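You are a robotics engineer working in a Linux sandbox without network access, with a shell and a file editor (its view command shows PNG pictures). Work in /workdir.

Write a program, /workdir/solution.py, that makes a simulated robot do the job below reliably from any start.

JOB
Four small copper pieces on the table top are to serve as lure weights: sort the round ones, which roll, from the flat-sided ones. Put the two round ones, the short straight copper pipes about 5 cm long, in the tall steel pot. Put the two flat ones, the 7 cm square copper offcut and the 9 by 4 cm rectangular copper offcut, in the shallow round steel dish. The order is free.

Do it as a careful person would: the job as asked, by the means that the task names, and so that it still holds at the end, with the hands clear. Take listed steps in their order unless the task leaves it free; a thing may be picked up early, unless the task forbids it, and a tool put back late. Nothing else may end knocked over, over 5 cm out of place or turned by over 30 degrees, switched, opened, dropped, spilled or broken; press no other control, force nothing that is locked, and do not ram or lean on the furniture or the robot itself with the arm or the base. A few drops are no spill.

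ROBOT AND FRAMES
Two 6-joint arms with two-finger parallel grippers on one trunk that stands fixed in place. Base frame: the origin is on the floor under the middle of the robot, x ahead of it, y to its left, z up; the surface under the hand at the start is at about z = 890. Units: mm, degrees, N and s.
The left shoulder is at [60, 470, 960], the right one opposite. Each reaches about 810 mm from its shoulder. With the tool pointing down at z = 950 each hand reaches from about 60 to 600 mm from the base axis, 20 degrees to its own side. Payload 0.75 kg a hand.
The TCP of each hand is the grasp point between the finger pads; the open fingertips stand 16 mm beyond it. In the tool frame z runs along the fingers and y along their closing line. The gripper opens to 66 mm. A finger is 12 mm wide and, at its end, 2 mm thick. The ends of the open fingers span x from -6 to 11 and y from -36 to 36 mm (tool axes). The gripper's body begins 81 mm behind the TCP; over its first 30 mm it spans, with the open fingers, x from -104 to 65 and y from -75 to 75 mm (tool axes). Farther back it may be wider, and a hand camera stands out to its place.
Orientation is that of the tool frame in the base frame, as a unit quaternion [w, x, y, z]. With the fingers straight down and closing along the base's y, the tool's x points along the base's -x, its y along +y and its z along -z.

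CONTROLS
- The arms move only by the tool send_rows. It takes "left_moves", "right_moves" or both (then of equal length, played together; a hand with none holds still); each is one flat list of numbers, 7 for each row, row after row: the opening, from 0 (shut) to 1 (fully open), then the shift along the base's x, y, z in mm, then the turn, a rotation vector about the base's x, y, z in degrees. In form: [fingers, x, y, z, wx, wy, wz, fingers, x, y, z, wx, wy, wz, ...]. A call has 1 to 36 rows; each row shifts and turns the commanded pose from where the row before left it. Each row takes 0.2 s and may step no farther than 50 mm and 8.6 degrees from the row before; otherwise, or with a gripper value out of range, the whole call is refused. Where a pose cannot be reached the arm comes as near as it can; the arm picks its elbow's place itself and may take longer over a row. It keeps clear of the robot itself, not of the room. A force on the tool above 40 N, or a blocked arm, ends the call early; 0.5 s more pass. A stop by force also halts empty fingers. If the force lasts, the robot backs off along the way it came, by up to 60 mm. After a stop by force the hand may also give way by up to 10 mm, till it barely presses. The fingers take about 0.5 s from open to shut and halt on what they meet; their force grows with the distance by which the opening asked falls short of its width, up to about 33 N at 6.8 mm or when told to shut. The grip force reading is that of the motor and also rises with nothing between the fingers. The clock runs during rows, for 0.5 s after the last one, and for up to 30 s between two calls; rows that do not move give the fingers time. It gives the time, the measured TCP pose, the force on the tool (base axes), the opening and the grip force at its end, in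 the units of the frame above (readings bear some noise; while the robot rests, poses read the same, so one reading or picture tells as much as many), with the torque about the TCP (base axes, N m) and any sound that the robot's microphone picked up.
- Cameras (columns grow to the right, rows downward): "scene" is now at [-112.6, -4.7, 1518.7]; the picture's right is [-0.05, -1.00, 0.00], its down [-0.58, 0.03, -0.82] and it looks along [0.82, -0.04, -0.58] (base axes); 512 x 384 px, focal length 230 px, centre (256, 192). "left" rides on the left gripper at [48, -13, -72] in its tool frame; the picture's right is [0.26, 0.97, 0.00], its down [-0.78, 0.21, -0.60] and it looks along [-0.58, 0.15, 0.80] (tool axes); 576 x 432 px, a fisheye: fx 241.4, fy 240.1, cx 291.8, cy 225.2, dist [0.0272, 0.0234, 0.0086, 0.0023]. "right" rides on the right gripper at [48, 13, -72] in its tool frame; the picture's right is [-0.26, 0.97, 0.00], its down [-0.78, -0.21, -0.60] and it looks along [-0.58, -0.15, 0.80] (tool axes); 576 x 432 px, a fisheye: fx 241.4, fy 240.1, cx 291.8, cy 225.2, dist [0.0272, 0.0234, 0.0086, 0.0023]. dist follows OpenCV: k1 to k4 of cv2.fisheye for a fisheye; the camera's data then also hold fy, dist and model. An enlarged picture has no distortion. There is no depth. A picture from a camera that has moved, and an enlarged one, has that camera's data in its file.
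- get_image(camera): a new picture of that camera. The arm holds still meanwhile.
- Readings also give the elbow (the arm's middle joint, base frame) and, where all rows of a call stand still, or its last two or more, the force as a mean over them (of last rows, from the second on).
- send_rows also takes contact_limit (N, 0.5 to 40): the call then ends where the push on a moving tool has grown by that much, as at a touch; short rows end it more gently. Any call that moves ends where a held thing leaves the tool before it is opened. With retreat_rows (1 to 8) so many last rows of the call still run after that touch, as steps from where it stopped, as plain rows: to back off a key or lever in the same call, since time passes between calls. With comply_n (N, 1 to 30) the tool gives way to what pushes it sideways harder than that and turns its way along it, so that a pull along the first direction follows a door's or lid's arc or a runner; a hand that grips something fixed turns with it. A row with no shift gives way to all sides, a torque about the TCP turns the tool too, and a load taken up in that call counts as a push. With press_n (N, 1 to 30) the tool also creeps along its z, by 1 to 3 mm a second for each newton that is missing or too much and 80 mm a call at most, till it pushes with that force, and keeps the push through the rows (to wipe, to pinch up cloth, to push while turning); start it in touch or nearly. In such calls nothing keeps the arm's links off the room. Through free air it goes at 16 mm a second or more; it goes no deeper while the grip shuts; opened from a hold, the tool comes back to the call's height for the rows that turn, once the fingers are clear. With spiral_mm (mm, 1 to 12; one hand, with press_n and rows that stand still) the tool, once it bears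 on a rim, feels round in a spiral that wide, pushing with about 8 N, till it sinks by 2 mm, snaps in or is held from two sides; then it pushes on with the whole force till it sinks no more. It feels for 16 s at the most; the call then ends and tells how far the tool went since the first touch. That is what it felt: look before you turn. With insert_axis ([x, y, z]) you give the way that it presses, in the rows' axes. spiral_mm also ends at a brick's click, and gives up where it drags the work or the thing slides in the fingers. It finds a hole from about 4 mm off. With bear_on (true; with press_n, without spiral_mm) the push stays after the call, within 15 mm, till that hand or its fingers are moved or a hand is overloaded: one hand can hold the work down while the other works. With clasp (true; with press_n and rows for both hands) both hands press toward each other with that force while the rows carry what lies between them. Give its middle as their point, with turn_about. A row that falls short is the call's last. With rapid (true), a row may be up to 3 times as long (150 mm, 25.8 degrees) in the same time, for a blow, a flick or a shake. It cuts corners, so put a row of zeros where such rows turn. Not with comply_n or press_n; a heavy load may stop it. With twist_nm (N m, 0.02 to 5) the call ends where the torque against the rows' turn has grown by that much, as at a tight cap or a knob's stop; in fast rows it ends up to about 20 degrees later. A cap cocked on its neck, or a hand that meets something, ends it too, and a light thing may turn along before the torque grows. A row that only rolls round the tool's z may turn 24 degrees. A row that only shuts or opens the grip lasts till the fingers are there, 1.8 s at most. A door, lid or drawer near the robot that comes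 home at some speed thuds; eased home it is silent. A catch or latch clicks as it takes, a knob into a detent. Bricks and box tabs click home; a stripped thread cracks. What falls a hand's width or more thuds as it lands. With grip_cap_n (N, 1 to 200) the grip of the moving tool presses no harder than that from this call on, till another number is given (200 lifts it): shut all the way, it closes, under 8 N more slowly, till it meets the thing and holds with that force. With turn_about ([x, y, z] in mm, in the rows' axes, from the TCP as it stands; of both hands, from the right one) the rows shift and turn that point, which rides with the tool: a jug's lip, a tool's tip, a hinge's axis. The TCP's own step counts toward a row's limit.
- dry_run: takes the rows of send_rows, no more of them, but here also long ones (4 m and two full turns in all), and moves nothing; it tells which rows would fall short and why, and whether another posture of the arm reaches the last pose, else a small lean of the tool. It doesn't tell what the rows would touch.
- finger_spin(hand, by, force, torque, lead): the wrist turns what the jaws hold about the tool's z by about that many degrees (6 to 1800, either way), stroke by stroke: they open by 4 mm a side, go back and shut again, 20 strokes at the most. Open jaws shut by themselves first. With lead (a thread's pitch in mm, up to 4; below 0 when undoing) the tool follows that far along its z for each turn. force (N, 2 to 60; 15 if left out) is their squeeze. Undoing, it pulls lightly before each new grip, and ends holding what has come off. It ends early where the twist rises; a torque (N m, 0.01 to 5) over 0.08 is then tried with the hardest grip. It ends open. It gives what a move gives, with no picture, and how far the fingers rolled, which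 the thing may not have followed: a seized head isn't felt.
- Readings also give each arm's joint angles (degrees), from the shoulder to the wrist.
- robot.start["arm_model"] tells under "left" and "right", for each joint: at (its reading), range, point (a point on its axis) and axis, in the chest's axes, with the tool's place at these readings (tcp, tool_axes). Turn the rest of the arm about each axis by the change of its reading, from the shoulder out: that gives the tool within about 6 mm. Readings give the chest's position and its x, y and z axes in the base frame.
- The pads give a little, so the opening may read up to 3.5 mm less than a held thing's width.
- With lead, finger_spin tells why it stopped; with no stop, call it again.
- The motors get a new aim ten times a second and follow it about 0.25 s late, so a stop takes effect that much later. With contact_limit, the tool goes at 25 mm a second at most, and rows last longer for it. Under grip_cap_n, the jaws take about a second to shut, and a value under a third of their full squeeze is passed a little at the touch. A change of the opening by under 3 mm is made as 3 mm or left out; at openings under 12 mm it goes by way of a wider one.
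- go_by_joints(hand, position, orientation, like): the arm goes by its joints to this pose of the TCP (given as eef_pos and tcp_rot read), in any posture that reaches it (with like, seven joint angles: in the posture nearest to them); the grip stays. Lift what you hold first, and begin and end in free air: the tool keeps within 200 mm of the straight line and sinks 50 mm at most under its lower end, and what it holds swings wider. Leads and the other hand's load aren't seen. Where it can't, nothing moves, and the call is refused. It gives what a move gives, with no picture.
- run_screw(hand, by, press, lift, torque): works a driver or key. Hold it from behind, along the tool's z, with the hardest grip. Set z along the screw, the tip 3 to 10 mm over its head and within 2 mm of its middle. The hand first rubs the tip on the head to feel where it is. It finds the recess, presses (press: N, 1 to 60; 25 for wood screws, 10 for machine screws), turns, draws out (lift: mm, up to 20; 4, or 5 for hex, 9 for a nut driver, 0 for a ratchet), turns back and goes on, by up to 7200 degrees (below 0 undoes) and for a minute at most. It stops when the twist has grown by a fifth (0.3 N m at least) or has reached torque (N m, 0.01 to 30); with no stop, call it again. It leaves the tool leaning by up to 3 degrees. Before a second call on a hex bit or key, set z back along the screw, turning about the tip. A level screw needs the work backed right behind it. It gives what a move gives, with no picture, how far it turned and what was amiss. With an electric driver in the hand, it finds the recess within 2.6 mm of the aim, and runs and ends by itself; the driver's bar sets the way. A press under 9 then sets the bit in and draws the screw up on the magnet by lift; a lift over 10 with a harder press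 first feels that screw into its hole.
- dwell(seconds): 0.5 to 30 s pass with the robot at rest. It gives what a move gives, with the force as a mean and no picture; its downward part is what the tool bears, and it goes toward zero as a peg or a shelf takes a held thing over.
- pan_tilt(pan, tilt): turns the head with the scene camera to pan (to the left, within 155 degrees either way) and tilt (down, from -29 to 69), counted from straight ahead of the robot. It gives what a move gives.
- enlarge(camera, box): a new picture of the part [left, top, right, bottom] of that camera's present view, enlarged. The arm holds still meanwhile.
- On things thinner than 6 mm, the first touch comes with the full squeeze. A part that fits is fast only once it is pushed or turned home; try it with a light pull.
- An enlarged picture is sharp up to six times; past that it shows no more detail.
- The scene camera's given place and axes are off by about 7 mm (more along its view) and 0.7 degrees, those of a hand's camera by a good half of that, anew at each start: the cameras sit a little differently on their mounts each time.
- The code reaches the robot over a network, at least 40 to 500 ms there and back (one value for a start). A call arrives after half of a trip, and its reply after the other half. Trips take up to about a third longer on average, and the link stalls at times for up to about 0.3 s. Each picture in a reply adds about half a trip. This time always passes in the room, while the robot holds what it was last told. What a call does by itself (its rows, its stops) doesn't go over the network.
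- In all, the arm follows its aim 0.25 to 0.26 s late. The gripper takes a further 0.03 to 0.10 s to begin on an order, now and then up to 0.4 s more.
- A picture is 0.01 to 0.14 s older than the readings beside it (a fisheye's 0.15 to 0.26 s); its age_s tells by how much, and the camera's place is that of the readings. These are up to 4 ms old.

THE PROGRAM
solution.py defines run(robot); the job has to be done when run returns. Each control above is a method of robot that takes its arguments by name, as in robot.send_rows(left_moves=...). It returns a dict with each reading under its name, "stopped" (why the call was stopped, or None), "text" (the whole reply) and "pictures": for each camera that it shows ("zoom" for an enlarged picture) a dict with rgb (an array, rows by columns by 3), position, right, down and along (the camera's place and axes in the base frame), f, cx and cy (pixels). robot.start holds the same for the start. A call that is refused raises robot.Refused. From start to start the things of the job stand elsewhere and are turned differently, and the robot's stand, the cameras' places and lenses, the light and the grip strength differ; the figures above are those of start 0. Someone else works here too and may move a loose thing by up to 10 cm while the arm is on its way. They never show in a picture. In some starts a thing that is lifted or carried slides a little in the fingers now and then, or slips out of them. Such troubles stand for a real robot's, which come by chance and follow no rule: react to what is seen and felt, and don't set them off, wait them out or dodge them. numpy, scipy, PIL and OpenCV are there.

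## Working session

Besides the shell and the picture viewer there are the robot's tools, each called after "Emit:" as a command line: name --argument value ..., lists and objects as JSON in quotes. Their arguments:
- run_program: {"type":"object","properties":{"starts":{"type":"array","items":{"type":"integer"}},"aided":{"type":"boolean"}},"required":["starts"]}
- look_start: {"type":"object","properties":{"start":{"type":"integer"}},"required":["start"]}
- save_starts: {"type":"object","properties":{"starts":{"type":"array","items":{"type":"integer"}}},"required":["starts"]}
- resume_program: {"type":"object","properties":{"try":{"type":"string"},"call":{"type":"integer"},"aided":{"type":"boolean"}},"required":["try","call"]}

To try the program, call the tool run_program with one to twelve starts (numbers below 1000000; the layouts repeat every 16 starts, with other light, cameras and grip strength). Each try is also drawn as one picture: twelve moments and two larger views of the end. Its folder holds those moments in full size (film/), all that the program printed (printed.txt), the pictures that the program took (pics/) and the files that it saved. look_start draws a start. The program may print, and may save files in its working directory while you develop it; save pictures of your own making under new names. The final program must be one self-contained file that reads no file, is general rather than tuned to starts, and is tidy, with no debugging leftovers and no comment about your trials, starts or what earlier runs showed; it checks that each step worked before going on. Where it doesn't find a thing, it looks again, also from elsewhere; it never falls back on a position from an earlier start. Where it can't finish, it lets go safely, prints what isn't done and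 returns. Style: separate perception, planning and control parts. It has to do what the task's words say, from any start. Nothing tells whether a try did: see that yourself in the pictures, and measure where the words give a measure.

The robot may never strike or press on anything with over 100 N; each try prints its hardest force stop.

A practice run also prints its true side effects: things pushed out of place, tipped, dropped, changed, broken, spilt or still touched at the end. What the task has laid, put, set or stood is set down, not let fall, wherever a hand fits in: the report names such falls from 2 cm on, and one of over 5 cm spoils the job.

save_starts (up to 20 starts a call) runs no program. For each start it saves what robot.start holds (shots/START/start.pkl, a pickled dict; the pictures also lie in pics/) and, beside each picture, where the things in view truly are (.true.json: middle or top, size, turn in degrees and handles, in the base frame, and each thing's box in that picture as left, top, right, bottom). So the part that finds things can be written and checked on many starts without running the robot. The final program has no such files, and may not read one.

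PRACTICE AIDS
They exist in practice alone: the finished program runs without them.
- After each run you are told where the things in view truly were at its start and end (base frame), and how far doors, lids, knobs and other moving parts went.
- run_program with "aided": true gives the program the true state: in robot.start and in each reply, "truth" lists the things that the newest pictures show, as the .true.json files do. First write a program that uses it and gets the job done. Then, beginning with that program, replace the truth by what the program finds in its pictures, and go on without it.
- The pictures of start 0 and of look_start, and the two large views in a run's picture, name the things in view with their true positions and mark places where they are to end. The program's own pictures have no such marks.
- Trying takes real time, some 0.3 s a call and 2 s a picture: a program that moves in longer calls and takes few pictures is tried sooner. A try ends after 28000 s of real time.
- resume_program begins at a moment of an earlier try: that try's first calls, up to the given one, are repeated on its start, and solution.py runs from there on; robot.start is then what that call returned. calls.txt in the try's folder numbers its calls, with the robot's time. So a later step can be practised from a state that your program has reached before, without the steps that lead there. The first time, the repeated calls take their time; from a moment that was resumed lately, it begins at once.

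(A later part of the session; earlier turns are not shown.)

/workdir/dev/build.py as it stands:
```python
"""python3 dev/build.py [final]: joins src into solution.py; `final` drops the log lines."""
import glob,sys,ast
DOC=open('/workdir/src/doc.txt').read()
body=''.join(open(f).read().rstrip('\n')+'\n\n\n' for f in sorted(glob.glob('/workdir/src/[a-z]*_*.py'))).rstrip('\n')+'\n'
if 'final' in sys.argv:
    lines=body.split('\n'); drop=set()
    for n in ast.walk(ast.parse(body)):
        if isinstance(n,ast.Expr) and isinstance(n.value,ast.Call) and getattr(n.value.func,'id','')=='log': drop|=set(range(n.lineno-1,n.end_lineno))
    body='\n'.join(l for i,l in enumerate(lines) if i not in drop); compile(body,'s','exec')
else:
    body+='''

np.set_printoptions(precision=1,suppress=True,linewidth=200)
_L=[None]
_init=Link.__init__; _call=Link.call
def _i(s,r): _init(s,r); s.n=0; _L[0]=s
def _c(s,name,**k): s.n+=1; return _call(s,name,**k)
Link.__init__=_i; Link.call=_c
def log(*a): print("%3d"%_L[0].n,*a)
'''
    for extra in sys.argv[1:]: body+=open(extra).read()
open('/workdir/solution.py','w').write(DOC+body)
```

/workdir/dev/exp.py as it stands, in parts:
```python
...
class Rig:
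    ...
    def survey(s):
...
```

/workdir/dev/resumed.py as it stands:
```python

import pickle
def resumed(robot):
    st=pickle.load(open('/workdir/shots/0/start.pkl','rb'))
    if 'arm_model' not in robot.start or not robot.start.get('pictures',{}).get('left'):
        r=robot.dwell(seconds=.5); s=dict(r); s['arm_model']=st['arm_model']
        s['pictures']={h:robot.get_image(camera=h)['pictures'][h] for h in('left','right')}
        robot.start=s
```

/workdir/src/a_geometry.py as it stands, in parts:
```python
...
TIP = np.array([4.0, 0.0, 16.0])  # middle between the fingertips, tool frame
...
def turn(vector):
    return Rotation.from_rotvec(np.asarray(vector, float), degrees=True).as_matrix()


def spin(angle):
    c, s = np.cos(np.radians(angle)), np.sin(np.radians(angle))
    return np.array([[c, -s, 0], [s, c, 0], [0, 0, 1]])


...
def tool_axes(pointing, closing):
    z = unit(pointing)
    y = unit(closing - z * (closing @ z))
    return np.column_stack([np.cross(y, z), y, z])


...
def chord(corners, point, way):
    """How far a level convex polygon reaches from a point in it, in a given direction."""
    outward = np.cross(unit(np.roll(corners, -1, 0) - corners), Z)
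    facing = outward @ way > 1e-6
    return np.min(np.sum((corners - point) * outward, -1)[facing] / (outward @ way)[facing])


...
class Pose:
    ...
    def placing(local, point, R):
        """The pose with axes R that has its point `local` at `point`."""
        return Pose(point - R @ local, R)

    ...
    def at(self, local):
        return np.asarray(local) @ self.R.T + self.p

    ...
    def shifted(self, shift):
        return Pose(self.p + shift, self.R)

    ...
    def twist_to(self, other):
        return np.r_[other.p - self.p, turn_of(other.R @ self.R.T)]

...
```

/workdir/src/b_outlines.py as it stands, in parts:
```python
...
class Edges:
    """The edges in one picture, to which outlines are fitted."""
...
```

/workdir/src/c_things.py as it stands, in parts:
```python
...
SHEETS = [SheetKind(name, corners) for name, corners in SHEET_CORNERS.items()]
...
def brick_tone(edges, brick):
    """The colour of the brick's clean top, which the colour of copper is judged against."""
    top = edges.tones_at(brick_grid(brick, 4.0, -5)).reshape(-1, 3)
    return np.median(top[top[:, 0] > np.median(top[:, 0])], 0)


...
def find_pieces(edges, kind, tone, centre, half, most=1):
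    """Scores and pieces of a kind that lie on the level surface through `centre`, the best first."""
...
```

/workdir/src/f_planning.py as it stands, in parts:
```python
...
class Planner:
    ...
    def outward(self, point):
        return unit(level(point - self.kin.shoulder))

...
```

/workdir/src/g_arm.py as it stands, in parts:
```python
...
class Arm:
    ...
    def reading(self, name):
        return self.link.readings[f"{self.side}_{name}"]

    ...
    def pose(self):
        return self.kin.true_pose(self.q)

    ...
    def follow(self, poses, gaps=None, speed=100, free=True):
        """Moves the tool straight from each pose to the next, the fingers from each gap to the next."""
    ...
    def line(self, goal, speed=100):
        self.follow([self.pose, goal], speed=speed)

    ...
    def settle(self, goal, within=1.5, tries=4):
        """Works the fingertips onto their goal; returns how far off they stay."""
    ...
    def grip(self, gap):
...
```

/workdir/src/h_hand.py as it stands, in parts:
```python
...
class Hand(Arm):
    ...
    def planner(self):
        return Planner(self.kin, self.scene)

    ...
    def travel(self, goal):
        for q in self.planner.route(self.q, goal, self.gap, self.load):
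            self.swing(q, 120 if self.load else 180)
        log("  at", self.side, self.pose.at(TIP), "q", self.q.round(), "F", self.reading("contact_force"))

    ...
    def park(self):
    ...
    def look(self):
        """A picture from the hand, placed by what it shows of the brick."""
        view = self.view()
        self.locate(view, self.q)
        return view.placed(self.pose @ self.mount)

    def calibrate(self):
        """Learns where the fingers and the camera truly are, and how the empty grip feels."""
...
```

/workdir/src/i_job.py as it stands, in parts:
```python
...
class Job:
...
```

```bash
cd /workdir && tail -15 runs/014_start38/printed.txt; cat dev/exp.py dev/mont.py dev/q2.py; grep -n "pressed\|SHIFT\|sheet\|Trouble" runs/013_start38/printed.txt | head -70
```

```text
123   at right [301.8  16.8 976.5] q [64. 29. 64. -4. 73.  2.] F [11.9, 22.1, 4.5]
124   fix [ 0.1 -0.1 -0.1] [-0.  0.  0.]
132   fix [-0.   0.2  0.6] [0.2 0.2 0. ]
gap 0 ly 0 lx 0 depth 14 v 30 d [25.  0.] | finger [15.7  4.7] z 923.0 923.2 Fz 19 4 | sheet [6.5 3.6] 0
gap 0 ly 0 lx 0 depth 6 v 30 d [-25.  -0.] | finger [-23.5  -0.6] z 922.5 922.4 Fz 15 4 | sheet [-4.7 -0. ] -0
gap 0 ly 0 lx 0 depth 24 v 30 d [25.  0.] | finger [13.9  6.6] z 922.7 922.5 Fz 27 12 | sheet [14.1  7.5] 1
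gap 0 ly 0 lx 0 depth 14 v 10 d [-25.  -0.] | finger [-19.5  -1.3] z 922.6 922.2 Fz 21 9 | sheet [-2.6  0.1] -0
gap 0 ly 0 lx 0 depth 14 v 100 d [-25.  -0.] | finger [-21.6   0.2] z 921.6 922.5 Fz 22 9 | sheet [-5.4 -0.2] -0
gap 0 ly 15 lx 0 depth 14 v 30 d [-25.  -0.] | finger [-20.6  -1.6] z 923.1 923.3 Fz 19 6 | sheet [-4.2  0.5] -0
gap 0 ly 30 lx 0 depth 14 v 30 d [25.  0.] | finger [19.2  3.4] z 922.9 923.3 Fz 15 6 | sheet [4.7 1.2] 0
gap 0 ly 0 lx 15 depth 14 v 30 d [-25.  -0.] | finger [-19.3  -2. ] z 922.3 922.0 Fz 13 6 | sheet [-2.1  0.3] -0
gap 0 ly 0 lx 30 depth 14 v 30 d [-25.  -0.] | finger [-21.4  -2. ] z 923.2 923.4 Fz 16 4 | sheet [-3.9  0.4] -0
gap 20 ly 0 lx 0 depth 14 v 30 d [25.  0.] | finger [19.4  2.6] z 922.8 922.9 Fz 22 5 | sheet [5.3 1.2] 1
gap 0 ly 0 lx 0 depth 14 v 30 d [ -0. -25.] | finger [ -2.3 -20.7] z 922.6 923.0 Fz 23 8 | sheet [-0.  -3.4] -0
gap 0 ly 15 lx 0 depth 14 v 30 d [ -0. -25.] | finger [ -1.1 -23.2] z 922.3 922.1 Fz 19 6 | sheet [ 0.4 -4.7] -0
import glob, pickle, sys
for f in sorted(glob.glob('/workdir/src/[a-z]*_*.py')): exec(compile(open(f).read(),f,'exec'))
np.set_printoptions(precision=1,suppress=True,linewidth=170)
log=print
DOWN=tool_axes(-Z,Y)
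def truth(link):
    T={}
    for t in link.readings['truth']:
        if 'size' not in t or 'centre' not in t: continue
        n=t['name']
        if n=='copper offcut': n='sq' if t['size'][0]==70 else 'rect'
        if n=='short copper pipe': n='p45' if t['size'][2]==45 else 'p46'
        T[n]=t
    return T
class Rig:
    def __init__(s,robot):
        s.link=Link(robot); s.arms={h:Arm(s.link,h) for h in('left','right')}; s.fix=None
        s.link.call('pan_tilt',pan=0,tilt=48)
        for h in s.arms: s.park(h)
        s.survey()
    def park(s,h):
        a=s.arms[h]; sg=1 if h=='left' else -1
        if a.pose.p[2]<1040: a.line(a.pose.shifted([0,0,1050-a.pose.p[2]]))
        a.swing(Pose(np.array([300,sg*400,1130.]),DOWN))
    def zoom(s,P,half=130):
        c=s.wide; u=c.project(P); w=max(half*c.focal[0]/np.linalg.norm(P-c.pose.p),512/12)
        return s.link.enlarged('scene',[u[0]-w,u[1]-w*.75,u[0]+w,u[1]+w*.75])
    def survey(s):
        s.wide=s.link.picture('scene'); s.T=truth(s.link)
        b=s.T['firebrick']; s.brick=Pose(np.array([*b['centre'][:2],922.]),spin(b['yaw']))
        z=s.zoom(s.brick.p)
        if s.fix is None:
            import reg
            c=reg.Cam(dict(position=z.pose.p,right=z.pose.R[:,0],down=z.pose.R[:,1],along=z.pose.R[:,2],f=z.focal[0],cx=z.centre[0]-.5,cy=z.centre[1]-.5,rgb=z.rgb))
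            r=reg.fit_scene(c,s.brick.p,np.radians(b['yaw']))[0]; s.fix=Pose(r.pos,r.R)
        s.ref=z.placed(s.fix)
    def covered(s,G):
        m=np.zeros(G.shape[:-1],bool)
        for n in('sq','rect'):
            if n in s.T:
                t=s.T[n]; l=Pose(np.array(t['centre']),spin(t['yaw'])).local(G); m|=(np.abs(l[...,:2])<np.array(t['size'][:2])/2+3).all(-1)
        return m
    def fixup(s,h,tag=''):
        a=s.arms[h]; v=a.view()
        if not a.calibrated:
            m=locate_mount([v,a.first_view],a.mount,a.width); print('mount',m.p-a.mount.p); a.mount=m; v=v.placed(a.pose@m)
        r=locate_camera(v,s.ref,s.brick,s.covered,not a.calibrated)
        if r is None: print('no fix',tag); return
        a.calibrated=True
        tool=r[0]@a.mount.inverse(); A=np.eye(6); A[:3,3:]=np.radians(np.cross(np.eye(3),tool.p-r[0].p)).T
        noise=A@np.linalg.inv(r[1])@A.T; before=a.pose
        ok=a.kin.learn(a.q,tool,noise)
        print('fix',tag,'surprise',tool.at(TIP)-before.at(TIP),before.twist_to(tool)[3:],'sd',np.sqrt(np.diag(noise))[:3],'chi %.0f'%a.kin.chi,'left',tool.at(TIP)-a.pose.at(TIP))
        return tool
    def say(s,h,tag,goal=None):
        a=s.arms[h]; print(tag,'tip',a.pose.at(TIP),*(['miss',a.pose.at(TIP)-goal.at(TIP)] if goal else []),'F',a.reading('contact_force'),'w',a.width,a.reading('grasp_force'),'q',a.q.round())
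    def calibrate(s,h):
        a=s.arms[h]; out=unit(level(s.brick.p-a.kin.shoulder))
        for lean,az,up in((15,0,110),(30,35,70),(10,-35,70)):
            d=spin(az)@out; R=tool_axes(leaning(d,lean),np.cross(Z,d)); p=s.brick.p+Z*up-out*20
            while a.kin.slack(a.kin.solve(Pose(p,R)))<2 and np.linalg.norm(p-s.brick.p)<250: p=p-out*5
            g=Pose(p,R); a.swing(g); s.say(h,'cal',g); s.fixup(h)
def resumed(robot,n):
    st=pickle.load(open(f'/workdir/shots/{n%16}/start.pkl','rb'))
    if 'arm_model' not in robot.start or not robot.start.get('pictures',{}).get('left'):
        r=robot.dwell(seconds=.5); s=dict(r); s['arm_model']=st['arm_model']
        s['pictures']={h:robot.get_image(camera=h)['pictures'][h] for h in('left','right')}
        robot.start=s
def corners(t):
    a,b=np.array(t['size'][:2])/2
    return Pose(np.array([*t['centre'][:2],922.5]),spin(t['yaw'])).at([[a,b,0],[-a,b,0],[-a,-b,0],[a,-b,0]])
def best_flip(a,point,local,z,y):
    c=[Pose.placing(local,point,tool_axes(z,s*y)) for s in(1,-1)]
    return min(c,key=lambda g:abs(a.kin.solve(g)[5]))
def drag(r,h,name,goal,press=12,lean=0,gap=0):
    a=r.arms[h]; t=r.T[name]; c=np.array([*t['centre'][:2],923.]); out=unit(level(c-a.kin.shoulder)); p=c+X*6
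    g=best_flip(a,p,TIP,leaning(out,lean),np.cross(Z,out))
    print('slack',a.kin.slack(a.kin.solve(g.shifted(Z*40))))
    a.swing(g.shifted(Z*40)); r.fixup(h); a.gap=gap; a.line(g.shifted(Z*8)); a.settle(g.shifted(Z*8))
    g2=g.shifted(-Z*press); a.line(g2,speed=25,free=False); r.say(h,'pressed',g); r.zoom(c,60)
    d=level(goal-c); g3=g2.shifted(d)
    a.play(a.line_path(g2,g3,25),free=False); r.say(h,'dragged',g.shifted(d)); r.zoom(c,60); print(truth(r.link).get(name),goal)
    cur=a.pose; a.play(a.line_path(cur.shifted(-Z*press),cur.shifted(Z*40),50)); r.say(h,'up')
    a.gap=66; r.park(h); r.survey(); print(r.T[name])
def scoop(r,name,th=30,az=0):
    h='right'; a=r.arms[h]; t=r.T[name]; C=corners(t); c=C.mean(0); d=heading(az+0.); edge=r.brick.p[0]-57
    l=Pose(c,spin(t['yaw'])).R.T@d; reach=min(t['size'][0]/2/max(abs(l[0]),1e-6),t['size'][1]/2/max(abs(l[1]),1e-6))
    near=c-d*reach; s=min((edge-near[0])/d[0]-4,20); L=((C-near)@d).max()
    tip=near+d*s; tip[2]=922-s*np.tan(np.radians(th-6))-4
    z=leaning(d,90-th); cands=[]
    for sg in(1,-1):
        R=tool_axes(z,sg*Z); cands.append(Pose.placing(TIP-sg*Y*33,tip,R))
    g=min(cands,key=lambda g:abs(a.kin.solve(g)[5])); print('s',s,'L',L,'q',a.kin.solve(g))
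    pre=g.shifted(-d*(s+15))
    a.swing(pre.shifted(Z*60)); r.fixup(h); a.line(pre,speed=50); r.fixup(h); a.settle(pre); r.say(h,'pre',pre)
    a.line(g,speed=30); r.fixup(h); a.settle(g); r.say(h,'in',g); r.zoom(c,70)
    up=max(L*np.sin(np.radians(th))-24,0); g2=g.shifted(Z*up-d*6)
    path=a.line_path(g,g2,1e-9+max(up,6)/1.2); a.play(path,gaps=np.linspace(60,0,len(path))); a.grip(0); r.say(h,'shut',g2); r.zoom(c,70); a.view(); print(truth(r.link).get(name))
    a.line(g2.shifted(Z*50),speed=60); r.say(h,'lift'); r.zoom(c,70); a.view(); T=truth(r.link).get(name); print(T)
    print('in hand',a.pose.local(np.array(T['centre'])))
    depth=s/np.cos(np.radians(th)); sg=np.sign(g.R[2,1])
    side=np.cross(Z,d); xs=np.sign(g.R[:,0]@side)
    held=np.stack([TIP[0]+xs*((C-near)@side),0*C[:,0],16-depth+(C-near)@d],-1); print('guess',held.mean(0))
    return held,sg
def lay(r,name,held,sg,th=65,az=30):
    h='right'; a=r.arms[h]; dish=np.array([*r.T['steel parts dish']['centre'][:2],894.]); d=heading(az+0.)
    R=tool_axes(leaning(d,90-th),sg*Z); far=held[:,2].max(); mid=held.mean(0)
    foot=np.array([mid[0],0,far]); g=Pose.placing(foot,dish+d*(far-mid[2])+Z*2,R); print('q',a.kin.solve(g))
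    a.line(a.pose.shifted(Z*30)); a.swing(g.shifted(Z*70)); a.settle(g.shifted(Z*70),3); r.zoom(dish,90); a.view()
    a.line(g,speed=50); r.say(h,'down',g); r.zoom(dish,90); a.view(); print(truth(r.link).get(name))
    length=far-held[:,2].min()
    low=TIP-sg*Y*20; end=Pose.placing(low,g.at(foot)-d*(far-16+22)+Z*8,R)
    path=a.line_path(g,end,25); a.play(path,gaps=np.minimum(np.linspace(6,70,len(path)),40)); r.say(h,'laid',end); r.zoom(dish,90); a.view(); print(truth(r.link).get(name))
    a.line(end.shifted(-R[:,2]*70),speed=50); r.zoom(dish,90); print(truth(r.link).get(name)); a.gap=66; r.park(h); r.survey()
def lay_of(link):
    L=pickle.load(open('/workdir/dev/layouts.pkl','rb')); T=truth(link)
    return min(L.values(),key=lambda l:np.linalg.norm(np.subtract(l['steel quench pot']['centre'],T['steel quench pot']['centre'])))
import sys,cv2,numpy as np
def mont(files,out,cols=3,w=None):
    ims=[cv2.imread(f) if isinstance(f,str) else f for f in files]
    if w: ims=[cv2.resize(i,(w,int(i.shape[0]*w/i.shape[1])),interpolation=cv2.INTER_AREA if w<i.shape[1] else cv2.INTER_CUBIC) for i in ims]
    H=max(i.shape[0] for i in ims);W=max(i.shape[1] for i in ims)
    rows=(len(ims)+cols-1)//cols
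    M=np.zeros((rows*H,cols*W,3),np.uint8)
    for k,i in enumerate(ims):
        M[k//cols*H:k//cols*H+i.shape[0],k%cols*W:k%cols*W+i.shape[1]]=i
    cv2.imwrite(out,M)
if __name__=='__main__':
    mont(sys.argv[4:],sys.argv[1],int(sys.argv[2]),int(sys.argv[3]) or None)
from q1 import *
ang=lambda g:round(yaw_of(g.R[:,2]))
for s,T in LAY.items():
    if len(sys.argv)>1 and str(s) not in sys.argv[1:]: continue
    sc=scene_of(T); sc.pipes=[]; pl={h:Planner(k,sc) for h,k in KIN.items()}; R=pl['right']; t0=time.time(); print('==',s)
    for it in range(8):
        if not sc.sheets: break
        done=False
        for sh in sc.sheets:
            m=plan_scoop(R,sh,16)
            if m:
                load=scooped(sh,m); l=plan_dish_entry(R,load)
                print('  scoop',sh.kind.name[:4],'az',ang(m.poses[1]),'slope %.0f'%np.degrees(np.arcsin(-m.poses[1].R[2,2])),'c%.1f'%(m.cost+44-26/6),'q',R.kin.solve(m.poses[2]).round(),'load',load.pose.p,'lay',l and (ang(l.poses[1]),'%.1f'%l.cost,l.poses[1].R[2,1]*m.poses[1].R[2,1]>0),'%.1f'%(time.time()-t0)); sc.sheets.remove(sh); done=True; break
        if done: continue
        r=plan_shift(pl,R,19)
        if not r: print('STUCK'); break
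        side,sh,tr=r; g=tr[-1]; m=plan_pressing(pl[side],sh,tr)
        print('  shift',len(tr),side,sh.kind.name[:4],sc.brick.local(sh.pose.p)[:2],'->',sc.brick.local(g.p)[:2],sh.pose.twist_to(g)[5].round(),'c%.1f'%m.cost,'%.1f'%(time.time()-t0)); sh.pose=g
1:  7   sheet square offcut 1.39 [274.   76.4 923. ] -149
2:  7   sheet rectangular offcut 1.30 [265.1 -29.  923. ] -72
20:Trouble: the pot is not where it was
22: 30   sheet square offcut 1.47 [274.   76.5 923. ] -149
23: 30   sheet rectangular offcut 1.30 [265. -29. 923.] -72
31: 43   sheet square offcut 1.47 [274.1  76.5 923. ] -149
32: 43   sheet rectangular offcut 1.30 [265. -29. 923.] -72
47: 64   sheet square offcut 1.47 [274.1  76.5 923. ] -149
48: 64   sheet rectangular offcut 1.43 [265. -29. 923.] -72
50: 64 SHIFT 11 left square offcut [274.1  76.5 923. ] -> [266.8  80.8 923. ] 131
55: 71   pressed [ 7.5  0.6 -0. ] F [11.7, -14.8, 9.6]
57: 78   sheet square offcut 1.47 [267.8  85.2 923. ] 179
58: 78   sheet rectangular offcut 1.42 [265.  -29.1 923. ] -72
60: 78 SHIFT 7 left square offcut [267.8  85.2 923. ] -> [281.8  95.8 923. ] 129
65: 85   pressed [-0.2 -5.4 -0. ] F [8.5, -18.4, 9.5]
67: 92   sheet square offcut 1.47 [282.   87.3 923. ] 142
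68: 92   sheet rectangular offcut 1.43 [265.  -29.1 923. ] -72
70: 92 SHIFT 1 left square offcut [282.   87.3 923. ] -> [257.8  84.7 923. ] 142
75:100   pressed [ 8.3  0.7 -0. ] F [12.5, -14.1, 8.8]
76:101   pressed [-0.2 -0.7 -1.5] F [12.1, -14.5, 8.7]
78:108   sheet square offcut 1.47 [260.4  84.1 923. ] 141
79:108   sheet rectangular offcut 1.42 [265.  -29.1 923. ] -72
104:138   sheet rectangular offcut 1.42 [265.  -29.1 923. ] -72
106:138 SHIFT 7 right rectangular offcut [265.  -29.1 923. ] -> [282.4 -12.2 923. ] -22
111:145   pressed [ 1.  -0.9 -0. ] F [-6.8, -19.6, -0.3]
113:152   sheet rectangular offcut 1.46 [274.8 -17.6 923. ] -70
115:152 SHIFT 6 right rectangular offcut [274.8 -17.6 923. ] -> [282.5 -30.2 923. ] -30
120:161   pressed [-1.9  4.  -0. ] F [8.3, 22.1, 9.4]
122:168   sheet rectangular offcut 1.47 [283.3  -2.8 923. ] -68
124:168 SHIFT 6 right rectangular offcut [283.3  -2.8 923. ] -> [282.5 -18.1 923. ] -28
129:176   pressed [-2.8  3.4 -0. ] F [8.1, 21.2, 7.6]
131:183   sheet rectangular offcut 1.47 [284.8   5.7 923. ] -65
133:183 SHIFT 6 left rectangular offcut [284.8   5.7 923. ] -> [282.4  -6.1 923. ] -25
138:190   pressed [ 1.   3.5 -0. ] F [-9.4, 24.6, 4.8]
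140:197   sheet rectangular offcut 1.47 [286.2  -2.9 923. ] -62
142:197 SHIFT 6 right rectangular offcut [286.2  -2.9 923. ] -> [282.5 -18.1 923. ] -22
148:206   pressed [ 0.2  3.2 -0. ] F [9.3, 23.2, 8.1]
150:213   sheet rectangular offcut 1.47 [286.5  -4.7 923. ] -59
152:213 SHIFT 5 right rectangular offcut [286.5  -4.7 923. ] -> [282.3  11.9 923. ] -29
157:220   pressed [ 2.9 -4.7 -0. ] F [-8.2, -24.1, 5.0]
159:227   sheet rectangular offcut 1.47 [287.5   1.  923. ] -55
161:227 SHIFT 5 right rectangular offcut [287.5   1.  923. ] -> [291.3  12.  923. ] -25
166:237   pressed [ 4.6 -2.1 -0. ] F [-5.0, -13.6, 6.8]
168:244   sheet rectangular offcut 1.47 [289.8   0.1 923. ] -52
170:244 SHIFT 1 right rectangular offcut [289.8   0.1 923. ] -> [255.3   4.8 923. ] -52
175:250   pressed [ 4.2 -0.8 -0. ] F [11.6, 22.4, 8.5]
176:251   pressed [ 0.4 -0.2 -2.2] F [10.5, 21.2, 8.5]
178:258   sheet rectangular offcut 1.47 [280.4   1.8 923. ] -52
180:258 SHIFT 1 right rectangular offcut [280.4   1.8 923. ] -> [255.3   4.8 923. ] -52
185:Trouble: the hand does not get to its place
187:273   sheet rectangular offcut 1.47 [280.4   1.8 923. ] -52
189:273 SHIFT 1 right rectangular offcut [280.4   1.8 923. ] -> [255.3   4.8 923. ] -52
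194:279   pressed [ 6.1 -0.7 -0. ] F [12.0, 20.9, 9.0]
195:280   pressed [-0.3  0.3 -2.3] F [11.9, 21.4, 8.9]
197:287   sheet rectangular offcut 1.46 [276.2   2.9 923. ] -52
199:287 SHIFT 1 right rectangular offcut [276.2   2.9 923. ] -> [255.3   4.8 923. ] -52
204:293   pressed [ 4.7  0.3 -0. ] F [11.5, 20.5, 8.0]
205:294   pressed [ 1.7  0.2 -1.5] F [10.0, 20.6, 6.4]
207:301   sheet rectangular offcut 1.47 [272.5   3.8 923. ] -52
209:301 SHIFT 1 right rectangular offcut [272.5   3.8 923. ] -> [255.3   4.8 923. ] -52
215:308   pressed [ 8.2 -0.6 -0. ] F [11.9, 21.2, 9.8]
216:309   pressed [-0.8  0.6 -1.6] F [11.0, 18.2, 7.1]
218:316   sheet rectangular offcut 1.46 [269.9   4.8 923. ] -52
220:316 SHIFT 1 left rectangular offcut [269.9   4.8 923. ] -> [255.3   4.8 923. ] -52
225:323   pressed [ 7.2  1.8 -0. ] F [13.2, -20.3, 8.4]
226:324   pressed [ 0.1 -0.2 -0.8] F [11.9, -17.2, 8.1]
```

View /workdir/start0/pics/000_scene.png

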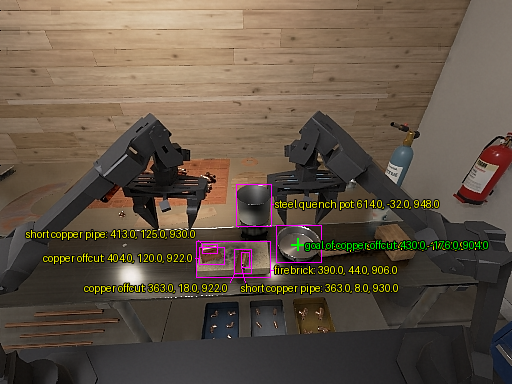

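```bash
cd /workdir && cat > dev/x3.py <<'EOF'

def run(robot):
    resumed(robot); job=Job(robot)
    for h in job.hands.values(): h.park()
    sc=job.lookout.survey(0,SHEETS[1:]); h=job.hands['right']; h.calibrate()
    sheet=sc.sheets[0]; R=[]
    def measure():
        e=Edges(h.look()); f=find_pieces(e,sheet.kind,brick_tone(e,sc.brick),sheet.pose.p-Z,(100,100))
        old=sheet.pose; sheet.pose=f[0][1].pose; return old.twist_to(sheet.pose)
    home=sc.brick.at([40,0,1]); 
    for depth,axis,ang,strokes,pn in CASES:
        c=sheet.pose.p; out=h.planner.outward(c)
        Rm=spin(-ang/2)@tool_axes(-Z,np.cross(Z,out))
        start=Pose.placing(TIP,c+Z*2,Rm); h.grip(66); h.travel(start.shifted(Z*50)); measure(); c=sheet.pose.p
        start=Pose.placing(TIP,c+Z*2,Rm); d=axis*30*(1 if (home-c)@axis>0 else -1)
        h.grip(0); h.line(start.shifted(Z*6),50); h.settle(start.shifted(Z*6),2,2); P=start.shifted(-Z*depth)
        try:
            h.follow([h.pose,P],speed=25,free=False); a=h.pose; Fa=h.reading('contact_force')
            if pn:
                rows=[[0,0,0,0,0,0,0]]*4+[[0,*(d/6),0,0,ang/6]]*6+[[0]*7]*2
                r=robot.send_rows(right_moves=[float(v) for r in rows for v in r],press_n=pn); h.link.readings.update(r); print(r['stopped'])
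            else:
                h.follow([P]+[Pose.placing(TIP,P.at(TIP)+d*(k%2),spin(ang*k/strokes)@Rm) for k in range(1,strokes+1)],speed=30,free=False)
        except Trouble as t: R.append(str(t)[:100])
        b=h.pose; Fb=h.reading('contact_force')
        p=h.pose; h.follow([p,p.shifted(Z*8),p.shifted(Z*50)],speed=50); h.grip(66); m=measure()
        R.append('depth %d pn %d d %s x%d ang %d | off %s finger %s %.0f z %.1f %.1f F %s %s | sheet %s %.0f'%(depth,pn,d[:2],strokes,ang,(a.at(TIP)-c)[:2],(b.at(TIP)-a.at(TIP))[:2],a.twist_to(b)[5],a.at(TIP)[2],b.at(TIP)[2],np.round(Fa),np.round(Fb),m[:2],m[5]))
    print('\n'.join(R))
CASES=[(20,X,0,1,0),(20,X,0,1,0),(24,X,0,1,0),(24,X,0,1,0),(30,X,0,1,0),(30,X,0,1,0),(24,Y,0,1,0),(24,Y,0,1,0),(4,X,0,1,10),(4,X,0,1,10),(4,X,0,1,16),(4,X,0,1,16),(26,Y,34,4,0),(26,Y,-60,4,0),(32,Y,60,4,0)]
EOF
python3 dev/build.py dev/resumed.py dev/x3.py
```

```text
(no output)
```

Emit:
resume_program --try "013_start38" --call 239

```text
start 38: the program ran to its end; ended at 887 s after 164 calls; force stops 2, the hardest at 40 N; side effects: none; picture: runs/015_start38/film.png
truly, at the start (base frame, mm): short copper pipe middle [300.0, 78.0, 930.0], turned -149.0 degrees; steel quench pot middle [505.0, 8.0, 948.0], turned 153.0 degrees; short copper pipe middle [284.0, -32.0, 930.0], turned -162.0 degrees; copper offcut middle [275.0, -37.0, 922.0], turned -72.0 degrees; dish top [349.0, -180.0, 904.0], turned -90.0 degrees; copper offcut middle [293.0, 71.0, 922.0], turned -149.0 degrees; steel parts dish middle [349.0, -180.0, 911.0], turned -90.0 degrees; firebrick middle [309.0, 40.0, 906.0], turned -90.0 degrees; first bend of the curved copper strip middle [553.0, 372.0, 890.0], turned to 0.0 degrees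 (shut 0.0, open 70.0); second bend of the curved copper strip middle [554.0, 327.0, 890.0], turned to 0.0 degrees (shut 0.0, open 70.0); third bend of the curved copper strip middle [558.0, 281.0, 890.0], turned to 0.0 degrees (shut 0.0, open 70.0)
truly, at the end (base frame, mm): steel quench pot middle [505.0, 8.0, 948.0], turned 153.0 degrees; copper offcut middle [354.0, 66.0, 922.0], turned -33.0 degrees; dish top [350.0, -182.0, 904.0], turned -87.0 degrees; copper offcut middle [361.0, -180.0, 904.0], turned 145.0 degrees; firebrick middle [313.0, 45.0, 906.0], turned -89.0 degrees; steel parts dish middle [350.0, -182.0, 911.0], turned -87.0 degrees; fourth bend of the curved copper strip middle [574.0, 192.0, 890.0], turned to 0.0 degrees (shut 0.0, open 70.0); curved copper strip middle [564.0, 236.0, 890.0], turned -90.0 degrees; third bend of the curved copper strip middle [558.0, 281.0, 890.0], turned to 0.0 degrees (shut 0.0, open 70.0); first bend of the curved copper strip middle [553.0, 372.0, 890.0], turned to 0.0 degrees (shut 0.0, open 70.0); second bend of the curved copper strip middle [554.0, 327.0, 890.0], turned to 0.0 degrees (shut 0.0, open 70.0); right-angle copper elbow middle [728.0, 152.0, 900.0], turned -168.0 degrees
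truly, parts that move: first bend of the curved copper strip turns from 0 (shut) to 70 (open) degrees: 0 at the start, 0 to 0 on the way, 0 at the end; second bend of the curved copper strip turns from 0 (shut) to 70 (open) degrees: 0 at the start, 0 to 0 on the way, 0 at the end; third bend of the curved copper strip turns from 0 (shut) to 70 (open) degrees: 0 at the start, 0 to 0 on the way, 0 at the end; fourth bend of the curved copper strip turns from 0 (shut) to 70 (open) degrees: 0 at the start, 0 to 0 on the way, 0 at the end; fifth bend of the curved copper strip turns from 0 (shut) to 70 (open) degrees: 0 at the start, 0 to 0 on the way, 0 at the end; sixth bend of the curved copper strip turns from 0 (shut) to 70 (open) degrees: 0 at the start, 0 to 0 on the way, 0 at the end
row 7 (right hand): the force on the tool passed its limit at 40 N (the reading [ 63.  61.  13.  -5. 104.  31.] [3.7, 6.5, 3.4]
153   STOP stopped in row 13 (right hand): the force on the tool passed its limit at 40 N (the readin [ 62.  57.  22.  -5. 100.  11.] [-10.1, -19.6, -3.2]
157   fix [-2.8 -3.9 -1.2] [-0.1 -0.  -0.5]
depth 20 pn 0 d [30.  0.] x1 ang 0 | off [-1.4  1.4] finger [20.9  5. ] 1 z 923.3 922.4 F [ 3. 12. 25.] [-16. -18.   9.] | sheet [13.7  5.4] 1
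depth 20 pn 0 d [-30.  -0.] x1 ang 0 | off [ 0.1 -1.1] finger [-20.   -0.9] -0 z 922.5 922.9 F [-3. -4. 19.] [14. 19. 11.] | sheet [-4.   0.6] -0
depth 24 pn 0 d [-30.  -0.] x1 ang 0 | off [-1.3  0.9] finger [-20.4  -1.3] -1 z 922.7 922.5 F [ 5. 10. 29.] [14. 19. 14.] | sheet [-4.7  1. ] -0
depth 24 pn 0 d [30.  0.] x1 ang 0 | off [-0.7  0.6] finger [17.2  7.9] 1 z 922.9 922.6 F [ 5. 10. 30.] [-18. -20.  12.] | sheet [14.2  8. ] 1
depth 30 pn 0 d [-30.  -0.] x1 ang 0 | off [ 1.9 -0.8] finger [-19.3  -0.8] -1 z 923.0 923.1 F [ 7. 14. 33.] [15. 19. 17.] | sheet [-3.2  0.8] -0
depth 30 pn 0 d [-30.  -0.] x1 ang 0 | off [1.5 0.3] finger [-19.1  -0.5] -1 z 923.4 923.7 F [ 6. 11. 32.] [14. 21. 16.] | sheet [-2.9  1.9] -0
depth 24 pn 0 d [ -0. -30.] x1 ang 0 | off [1.4 1.4] finger [ -3.9 -24.7] 0 z 922.8 922.5 F [ 8. 19. 14.] [ 8. 23. 13.] | sheet [-0.5 -4.8] -0
depth 24 pn 0 d [ -0. -30.] x1 ang 0 | off [ 1.6 -2. ] finger [ -1.5 -22.9] 0 z 922.3 922.6 F [ 5. 10. 28.] [ 9. 23. 12.] | sheet [ 0.2 -3.6] -0
depth 4 pn 10 d [-30.  -0.] x1 ang 0 | off [-0.  -2.8] finger [-18.1  -2.2] -1 z 922.6 923.2 F [ 8. 17. 17.] [15. 20. 18.] | sheet [-3.8 -0.2] -1
depth 4 pn 10 d [-30.  -0.] x1 ang 0 | off [ 1.3 -0.4] finger [-15.8  -2.5] -1 z 922.2 922.8 F [ 8. 17. 16.] [15. 19. 17.] | sheet [-3.6 -0.4] -1
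depth 4 pn 16 d [30.  0.] x1 ang 0 | off [-1.1  0.1] finger [18.6  9.4] 1 z 923.5 922.5 F [-1. -3.  5.] [-15. -13.  22.] | sheet [20.7  8.4] 1
depth 4 pn 16 d [-30.  -0.] x1 ang 0 | off [ 1.5 -1. ] finger [-9.4 -0.9] -2 z 923.6 923.7 F [17. 32.  6.] [17. 19. 21.] | sheet [-4.3 -0. ] -1
depth 26 pn 0 d [ -0. -30.] x4 ang 34 | off [ 1.1 -0.7] finger [ 4.5 -4.2] 34 z 922.5 922.8 F [ 6. 13. 29.] [-10. -26.  14.] | sheet [ 9.1 19.6] 14
depth 26 pn 0 d [ -0. -30.] x4 ang -60 | off [1.7 1.5] finger [ 2.6 -2.6] -60 z 923.1 922.9 F [-2. -6. 20.] [ -9. -24.  11.] | sheet [13.  20.7] 2
depth 32 pn 0 d [ -0. -30.] x4 ang 60 | off [ -7.5 -15. ] finger [6.8 1.8] 60 z 923.5 923.1 F [ 2.  2. 35.] [-2. -9. 28.] | sheet [3.4 8.2] -0
```

```bash
cd /workdir && cat > dev/sh.py <<'EOF'
import sys,glob,re,os,numpy as np
num=lambda s:np.array([float(v) for v in re.findall(r'-?\d+\.?\d*',s)])
for pat in sys.argv[1:]:
  for d in sorted(glob.glob('/workdir/runs/%s*'%pat)):
    L=open(d+'/printed.txt').read().split('\n'); print('==',os.path.basename(d))
    for i,l in enumerate(L):
        m=re.match(r'\s*(\d+) SHIFT (\d+) (\w+) (\w+) offcut (\[.*?\]) -> (\[.*?\]) (-?\d+)',l)
        if not m: continue
        prev=[x for x in L[:i] if 'sheet '+m[4] in x]; nxt=[x for x in L[i:] if 'sheet '+m[4] in x]
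        if not nxt: continue
        f=lambda x:num(x.split('offcut')[1])
        a,b=f(prev[-1]),f(nxt[0]); F=[x.split('F')[1] for x in L[i:i+8] if 'pressed' in x][:1]
        print(m[1],m[2],m[3],m[4][:4],'at',a[1:3],'want',(num(m[6])-num(m[5]))[:2].round(),(int(m[7])-a[4]+180)%360-180,'got',(b-a)[1:3].round(),(b[4]-a[4]+180)%360-180,F)
EOF
python3 dev/sh.py 011 012 013
```

```text
== 011_start36
== 012_start36
== 013_start32
68 1 left rect at [362.2  18. ] want [-14.  -3.] 0.0 got [-1. -0.] 0.0 [' [9.3, -9.1, 4.7]']
83 1 left rect at [361.1  17.6] want [-13.  -3.] 0.0 got [-1. -0.] 0.0 [' [11.7, -15.2, 6.0]']
100 1 left rect at [359.8  17.1] want [-12.  -2.] 0.0 got [-1. -0.] 0.0 [' [12.1, -14.3, 5.8]']
117 1 left rect at [358.9  16.6] want [-11.  -2.] 0.0 got [-2. -0.] 0.0 [' [11.5, -13.8, 7.4]']
131 1 left rect at [357.2  16.5] want [-9. -2.] 0.0 got [-1. -0.] 0.0 [' [11.6, -13.1, 4.5]']
145 1 left rect at [356.5  16.1] want [-9. -2.] 0.0 got [-1. -0.] 0.0 [' [11.4, -14.1, 5.0]']
159 1 left rect at [355.8  15.8] want [-8. -1.] 0.0 got [-2. -0.] 0.0 [' [10.6, -11.7, 5.4]']
200 9 left squa at [390.5 123.5] want [-3.  8.] -60.0 got [-3.  4.] -38.0 [' [11.6, -15.2, 7.2]']
217 1 left squa at [387.3 127.8] want [-45.  -3.] 0.0 got [-40.  -2.] 1.0 [' [13.4, -10.7, 8.3]']
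234 1 left squa at [347.6 125.9] want [-6. -1.] 0.0 got [-1. -0.] 0.0 [' [13.7, -9.3, 9.4]']
250 1 left squa at [346.8 125.4] want [-5. -1.] 0.0 got [-0. -1.] 0.0 [' [9.8, -7.8, 10.5]']
264 1 left squa at [346.5 124.6] want [-4.  0.] 0.0 got [-1. -1.] 0.0 [' [12.6, -10.5, 7.9]']
281 1 left squa at [345.8 123.9] want [-4.  1.] 0.0 got [-0.  0.] 0.0 [' [12.7, -13.2, 9.5]']
298 1 left squa at [345.3 124.1] want [-4.  0.] 0.0 got [ 0. -0.] 0.0 [' [9.5, -9.3, 11.2]']
312 1 left squa at [345.5 123.6] want [-4.  1.] 0.0 got [-1.  0.] 0.0 [' [12.8, -11.2, 8.6]']
== 013_start33
67 1 left squa at [352.   93.5] want [-11.  -3.] 0.0 got [-11.  -4.] 0.0 [' [14.5, -12.9, 9.1]']
122 1 left rect at [358.7  -9.9] want [-13.   0.] 0.0 got [-1.  0.] 0.0 [' [13.0, -17.5, 5.8]']
137 1 left rect at [357.5  -9.9] want [-11.   0.] 0.0 got [-2.  0.] 0.0 [' [12.9, -16.7, 6.7]']
152 1 left rect at [355.8  -9.9] want [-10.   0.] 0.0 got [-1. -0.] 0.0 [' [12.8, -16.9, 5.1]']
166 1 left rect at [355.2 -10.2] want [-9.  1.] 0.0 got [-1. -0.] 0.0 [' [13.1, -16.6, 5.9]']
183 1 left rect at [353.8 -10.6] want [-8.  1.] 0.0 got [-1. -0.] 0.0 [' [12.1, -16.8, 4.8]']
200 1 left rect at [353.2 -10.7] want [-7.  1.] 0.0 got [-1. -0.] 0.0 [' [12.6, -15.7, 6.1]']
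217 1 left rect at [352.5 -10.9] want [-6.  2.] 0.0 got [-1.  0.] 0.0 [' [12.3, -17.0, 7.9]']
== 013_start38
64 11 left squa at [274.1  76.5] want [-7.  4.] -80.0 got [-6.  9.] -32.0 [' [11.7, -14.8, 9.6]']
78 7 left squa at [267.8  85.2] want [14. 11.] -50.0 got [14.  2.] -37.0 [' [8.5, -18.4, 9.5]']
92 1 left squa at [282.   87.3] want [-24.  -3.] 0.0 got [-22.  -3.] -1.0 [' [12.5, -14.1, 8.8]']
138 7 right rect at [265.  -29.1] want [17. 17.] 50.0 got [10. 12.] 2.0 [' [-6.8, -19.6, -0.3]']
152 6 right rect at [274.8 -17.6] want [  8. -13.] 40.0 got [ 8. 15.] 2.0 [' [8.3, 22.1, 9.4]']
168 6 right rect at [283.3  -2.8] want [ -1. -15.] 40.0 got [2. 8.] 3.0 [' [8.1, 21.2, 7.6]']
183 6 left rect at [284.8   5.7] want [ -2. -12.] 40.0 got [ 1. -9.] 3.0 [' [-9.4, 24.6, 4.8]']
197 6 right rect at [286.2  -2.9] want [ -4. -15.] 40.0 got [ 0. -2.] 3.0 [' [9.3, 23.2, 8.1]']
213 5 right rect at [286.5  -4.7] want [-4. 17.] 30.0 got [1. 6.] 4.0 [' [-8.2, -24.1, 5.0]']
227 5 right rect at [287.5   1. ] want [ 4. 11.] 30.0 got [ 2. -1.] 3.0 [' [-5.0, -13.6, 6.8]']
244 1 right rect at [2.898e+02 1.000e-01] want [-34.   5.] 0.0 got [-9.  2.] 0.0 [' [11.6, 22.4, 8.5]']
258 1 right rect at [280.4   1.8] want [-25.   3.] 0.0 got [0. 0.] 0.0 []
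273 1 right rect at [280.4   1.8] want [-25.   3.] 0.0 got [-4.  1.] 0.0 [' [12.0, 20.9, 9.0]']
287 1 right rect at [276.2   2.9] want [-21.   2.] 0.0 got [-4.  1.] 0.0 [' [11.5, 20.5, 8.0]']
301 1 right rect at [272.5   3.8] want [-17.   1.] 0.0 got [-3.  1.] 0.0 [' [11.9, 21.2, 9.8]']
== 013_start45
81 1 left squa at [430.7  67.6] want [-23. -18.] 0.0 got [-26. -18.] 0.0 [' [9.3, -7.4, 3.6]']
140 1 right rect at [435.5 -17.7] want [-27.  -3.] 0.0 got [-24.  -3.] 0.0 [' [16.5, 16.4, 8.3]']
```

```bash
cd /workdir && ls runs/015_start38/pics | head -80; sed -n 1,40p runs/015_start38/calls.txt | cut -c1-150
```

```text
284_left.json
284_left.png
285_right.json
285_right.png
287_scene.json
287_scene.png
288_zoom.json
288_zoom.png
289_zoom.json
289_zoom.png
290_zoom.json
290_zoom.png
292_right.json
292_right.png
294_right.json
294_right.png
296_right.json
296_right.png
300_right.json
300_right.png
308_right.json
308_right.png
310_right.json
310_right.png
317_right.json
317_right.png
319_right.json
319_right.png
327_right.json
327_right.png
329_right.json
329_right.png
336_right.json
336_right.png
338_right.json
338_right.png
346_right.json
346_right.png
348_right.json
348_right.png
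355_right.json
355_right.png
357_right.json
357_right.png
367_right.json
367_right.png
369_right.json
369_right.png
376_right.json
376_right.png
379_right.json
379_right.png
387_right.json
387_right.png
389_right.json
389_right.png
397_right.json
397_right.png
399_right.json
399_right.png
409_right.json
409_right.png
411_right.json
411_right.png
418_right.json
418_right.png
420_right.json
420_right.png
428_right.json
428_right.png
430_right.json
430_right.png
441_right.json
441_right.png
443_right.json
443_right.png
454_right.json
454_right.png
1 2.3 s send_rows
2 5.7 s send_rows
3 7.1 s pan_tilt
4 7.5 s get_image
5 8.3 s enlarge
6 8.9 s enlarge
7 9.5 s enlarge
8 17.1 s send_rows
9 17.4 s get_image
10 21.4 s send_rows
11 21.7 s get_image
12 26.2 s send_rows
13 26.5 s get_image
14 28.7 s send_rows
15 30.7 s send_rows
16 33.5 s send_rows
17 33.9 s get_image
18 36.0 s send_rows
19 38.5 s send_rows
20 39.9 s send_rows
21 42.3 s send_rows
22 45.8 s send_rows
23 49.2 s send_rows
24 50.6 s send_rows
25 50.9 s get_image
26 56.6 s send_rows
27 57.0 s get_image
28 57.8 s enlarge
29 58.4 s enlarge
30 59.0 s enlarge
31 67.5 s send_rows
32 67.8 s get_image
33 70.8 s send_rows
34 72.4 s send_rows
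35 74.7 s send_rows
36 77.3 s send_rows
37 77.6 s get_image
38 82.0 s send_rows
39 83.9 s send_rows
40 84.2 s get_image
```

```bash
cd /workdir && cat > dev/x4.py <<'EOF'

def run(robot):
    resumed(robot); job=Job(robot)
    for h in job.hands.values(): h.park()
    sc=job.lookout.survey(0,SHEETS[1:]); h=job.hands['right']; h.calibrate()
    sheet=sc.sheets[0]; R=[]
    def measure():
        e=Edges(h.look()); f=find_pieces(e,sheet.kind,brick_tone(e,sc.brick),sheet.pose.p-Z,(100,100))
        old=sheet.pose; sheet.pose=f[0][1].pose; return old.twist_to(sheet.pose)
    home=sc.brick.at([20,0,1]); 
    for mode,axis,ly,lx,gap,depth in CASES:
        c=sheet.pose.p; out=h.planner.outward(c); d=axis*(1 if (home-c)@axis>0 else -1)
        if mode=='top': Rm=tool_axes(-Z,np.cross(Z,out))
        else:
            w=d if mode=='flat' else np.cross(Z,d)
            Rm=tool_axes(-Z,w*np.sign(w@np.cross(Z,out)))
        Rm=Rm@turn([lx,ly,0])
        foot=TIP+X*5*np.clip(-10*Rm[2,0],-1,1)+Y*(gap/2+1)*np.clip(-10*Rm[2,1],-1,1)
        def begin():
            c=sheet.pose.p
            return Pose.placing(foot,c+Z*2 if mode=='top' else c-d*(chord(sheet.corners,c,-d)+12)+Z,Rm)
        h.grip(66); h.travel(begin().shifted(Z*50)); measure(); start=begin(); c=sheet.pose.p
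        h.grip(gap); h.line(start.shifted(Z*6),50); h.settle(start.shifted(Z*6),2,2); P=start.shifted(-Z*depth)
        try:
            h.follow([h.pose,P],speed=25,free=False); a=h.pose; Fa=h.reading('contact_force')
            h.follow([P,P.shifted(d*(28 if mode=='top' else 38))],speed=30,free=False)
        except Trouble as t: R.append(str(t)[:100])
        b=h.pose; Fb=h.reading('contact_force')
        p=h.pose; h.follow([p,p.shifted(Z*8),p.shifted(Z*50)],speed=50); h.grip(66); m=measure()
        R.append('%s ly %d lx %d gap %d depth %d d %s | finger %s z %.1f %.1f lean %s F %s %s | sheet %s %.0f'%(mode,ly,lx,gap,depth,d[:2],(b.at(foot)-a.at(foot))[:2],a.at(foot)[2],b.at(foot)[2],np.degrees(b.R[2,:2]),np.round(Fa),np.round(Fb),m[:2],m[5]))
    print('\n'.join(R))
CASES=[('flat',X,0,0,0,8),('flat',X,0,0,0,8),('flat',Y,0,0,0,8),('flat',Y,0,0,0,8),('thin',X,0,0,0,8),('thin',X,0,0,0,8),
('top',X,-15,0,0,16),('top',X,-15,0,0,16),('top',X,5,0,0,16),('top',X,5,0,0,16),('top',X,-5,0,0,16),('top',X,-5,0,0,16),('top',X,0,5,0,16),('top',X,0,-5,0,16),('top',X,15,0,0,16)]
EOF
python3 dev/build.py dev/resumed.py dev/x4.py
```

```text
(no output)
```

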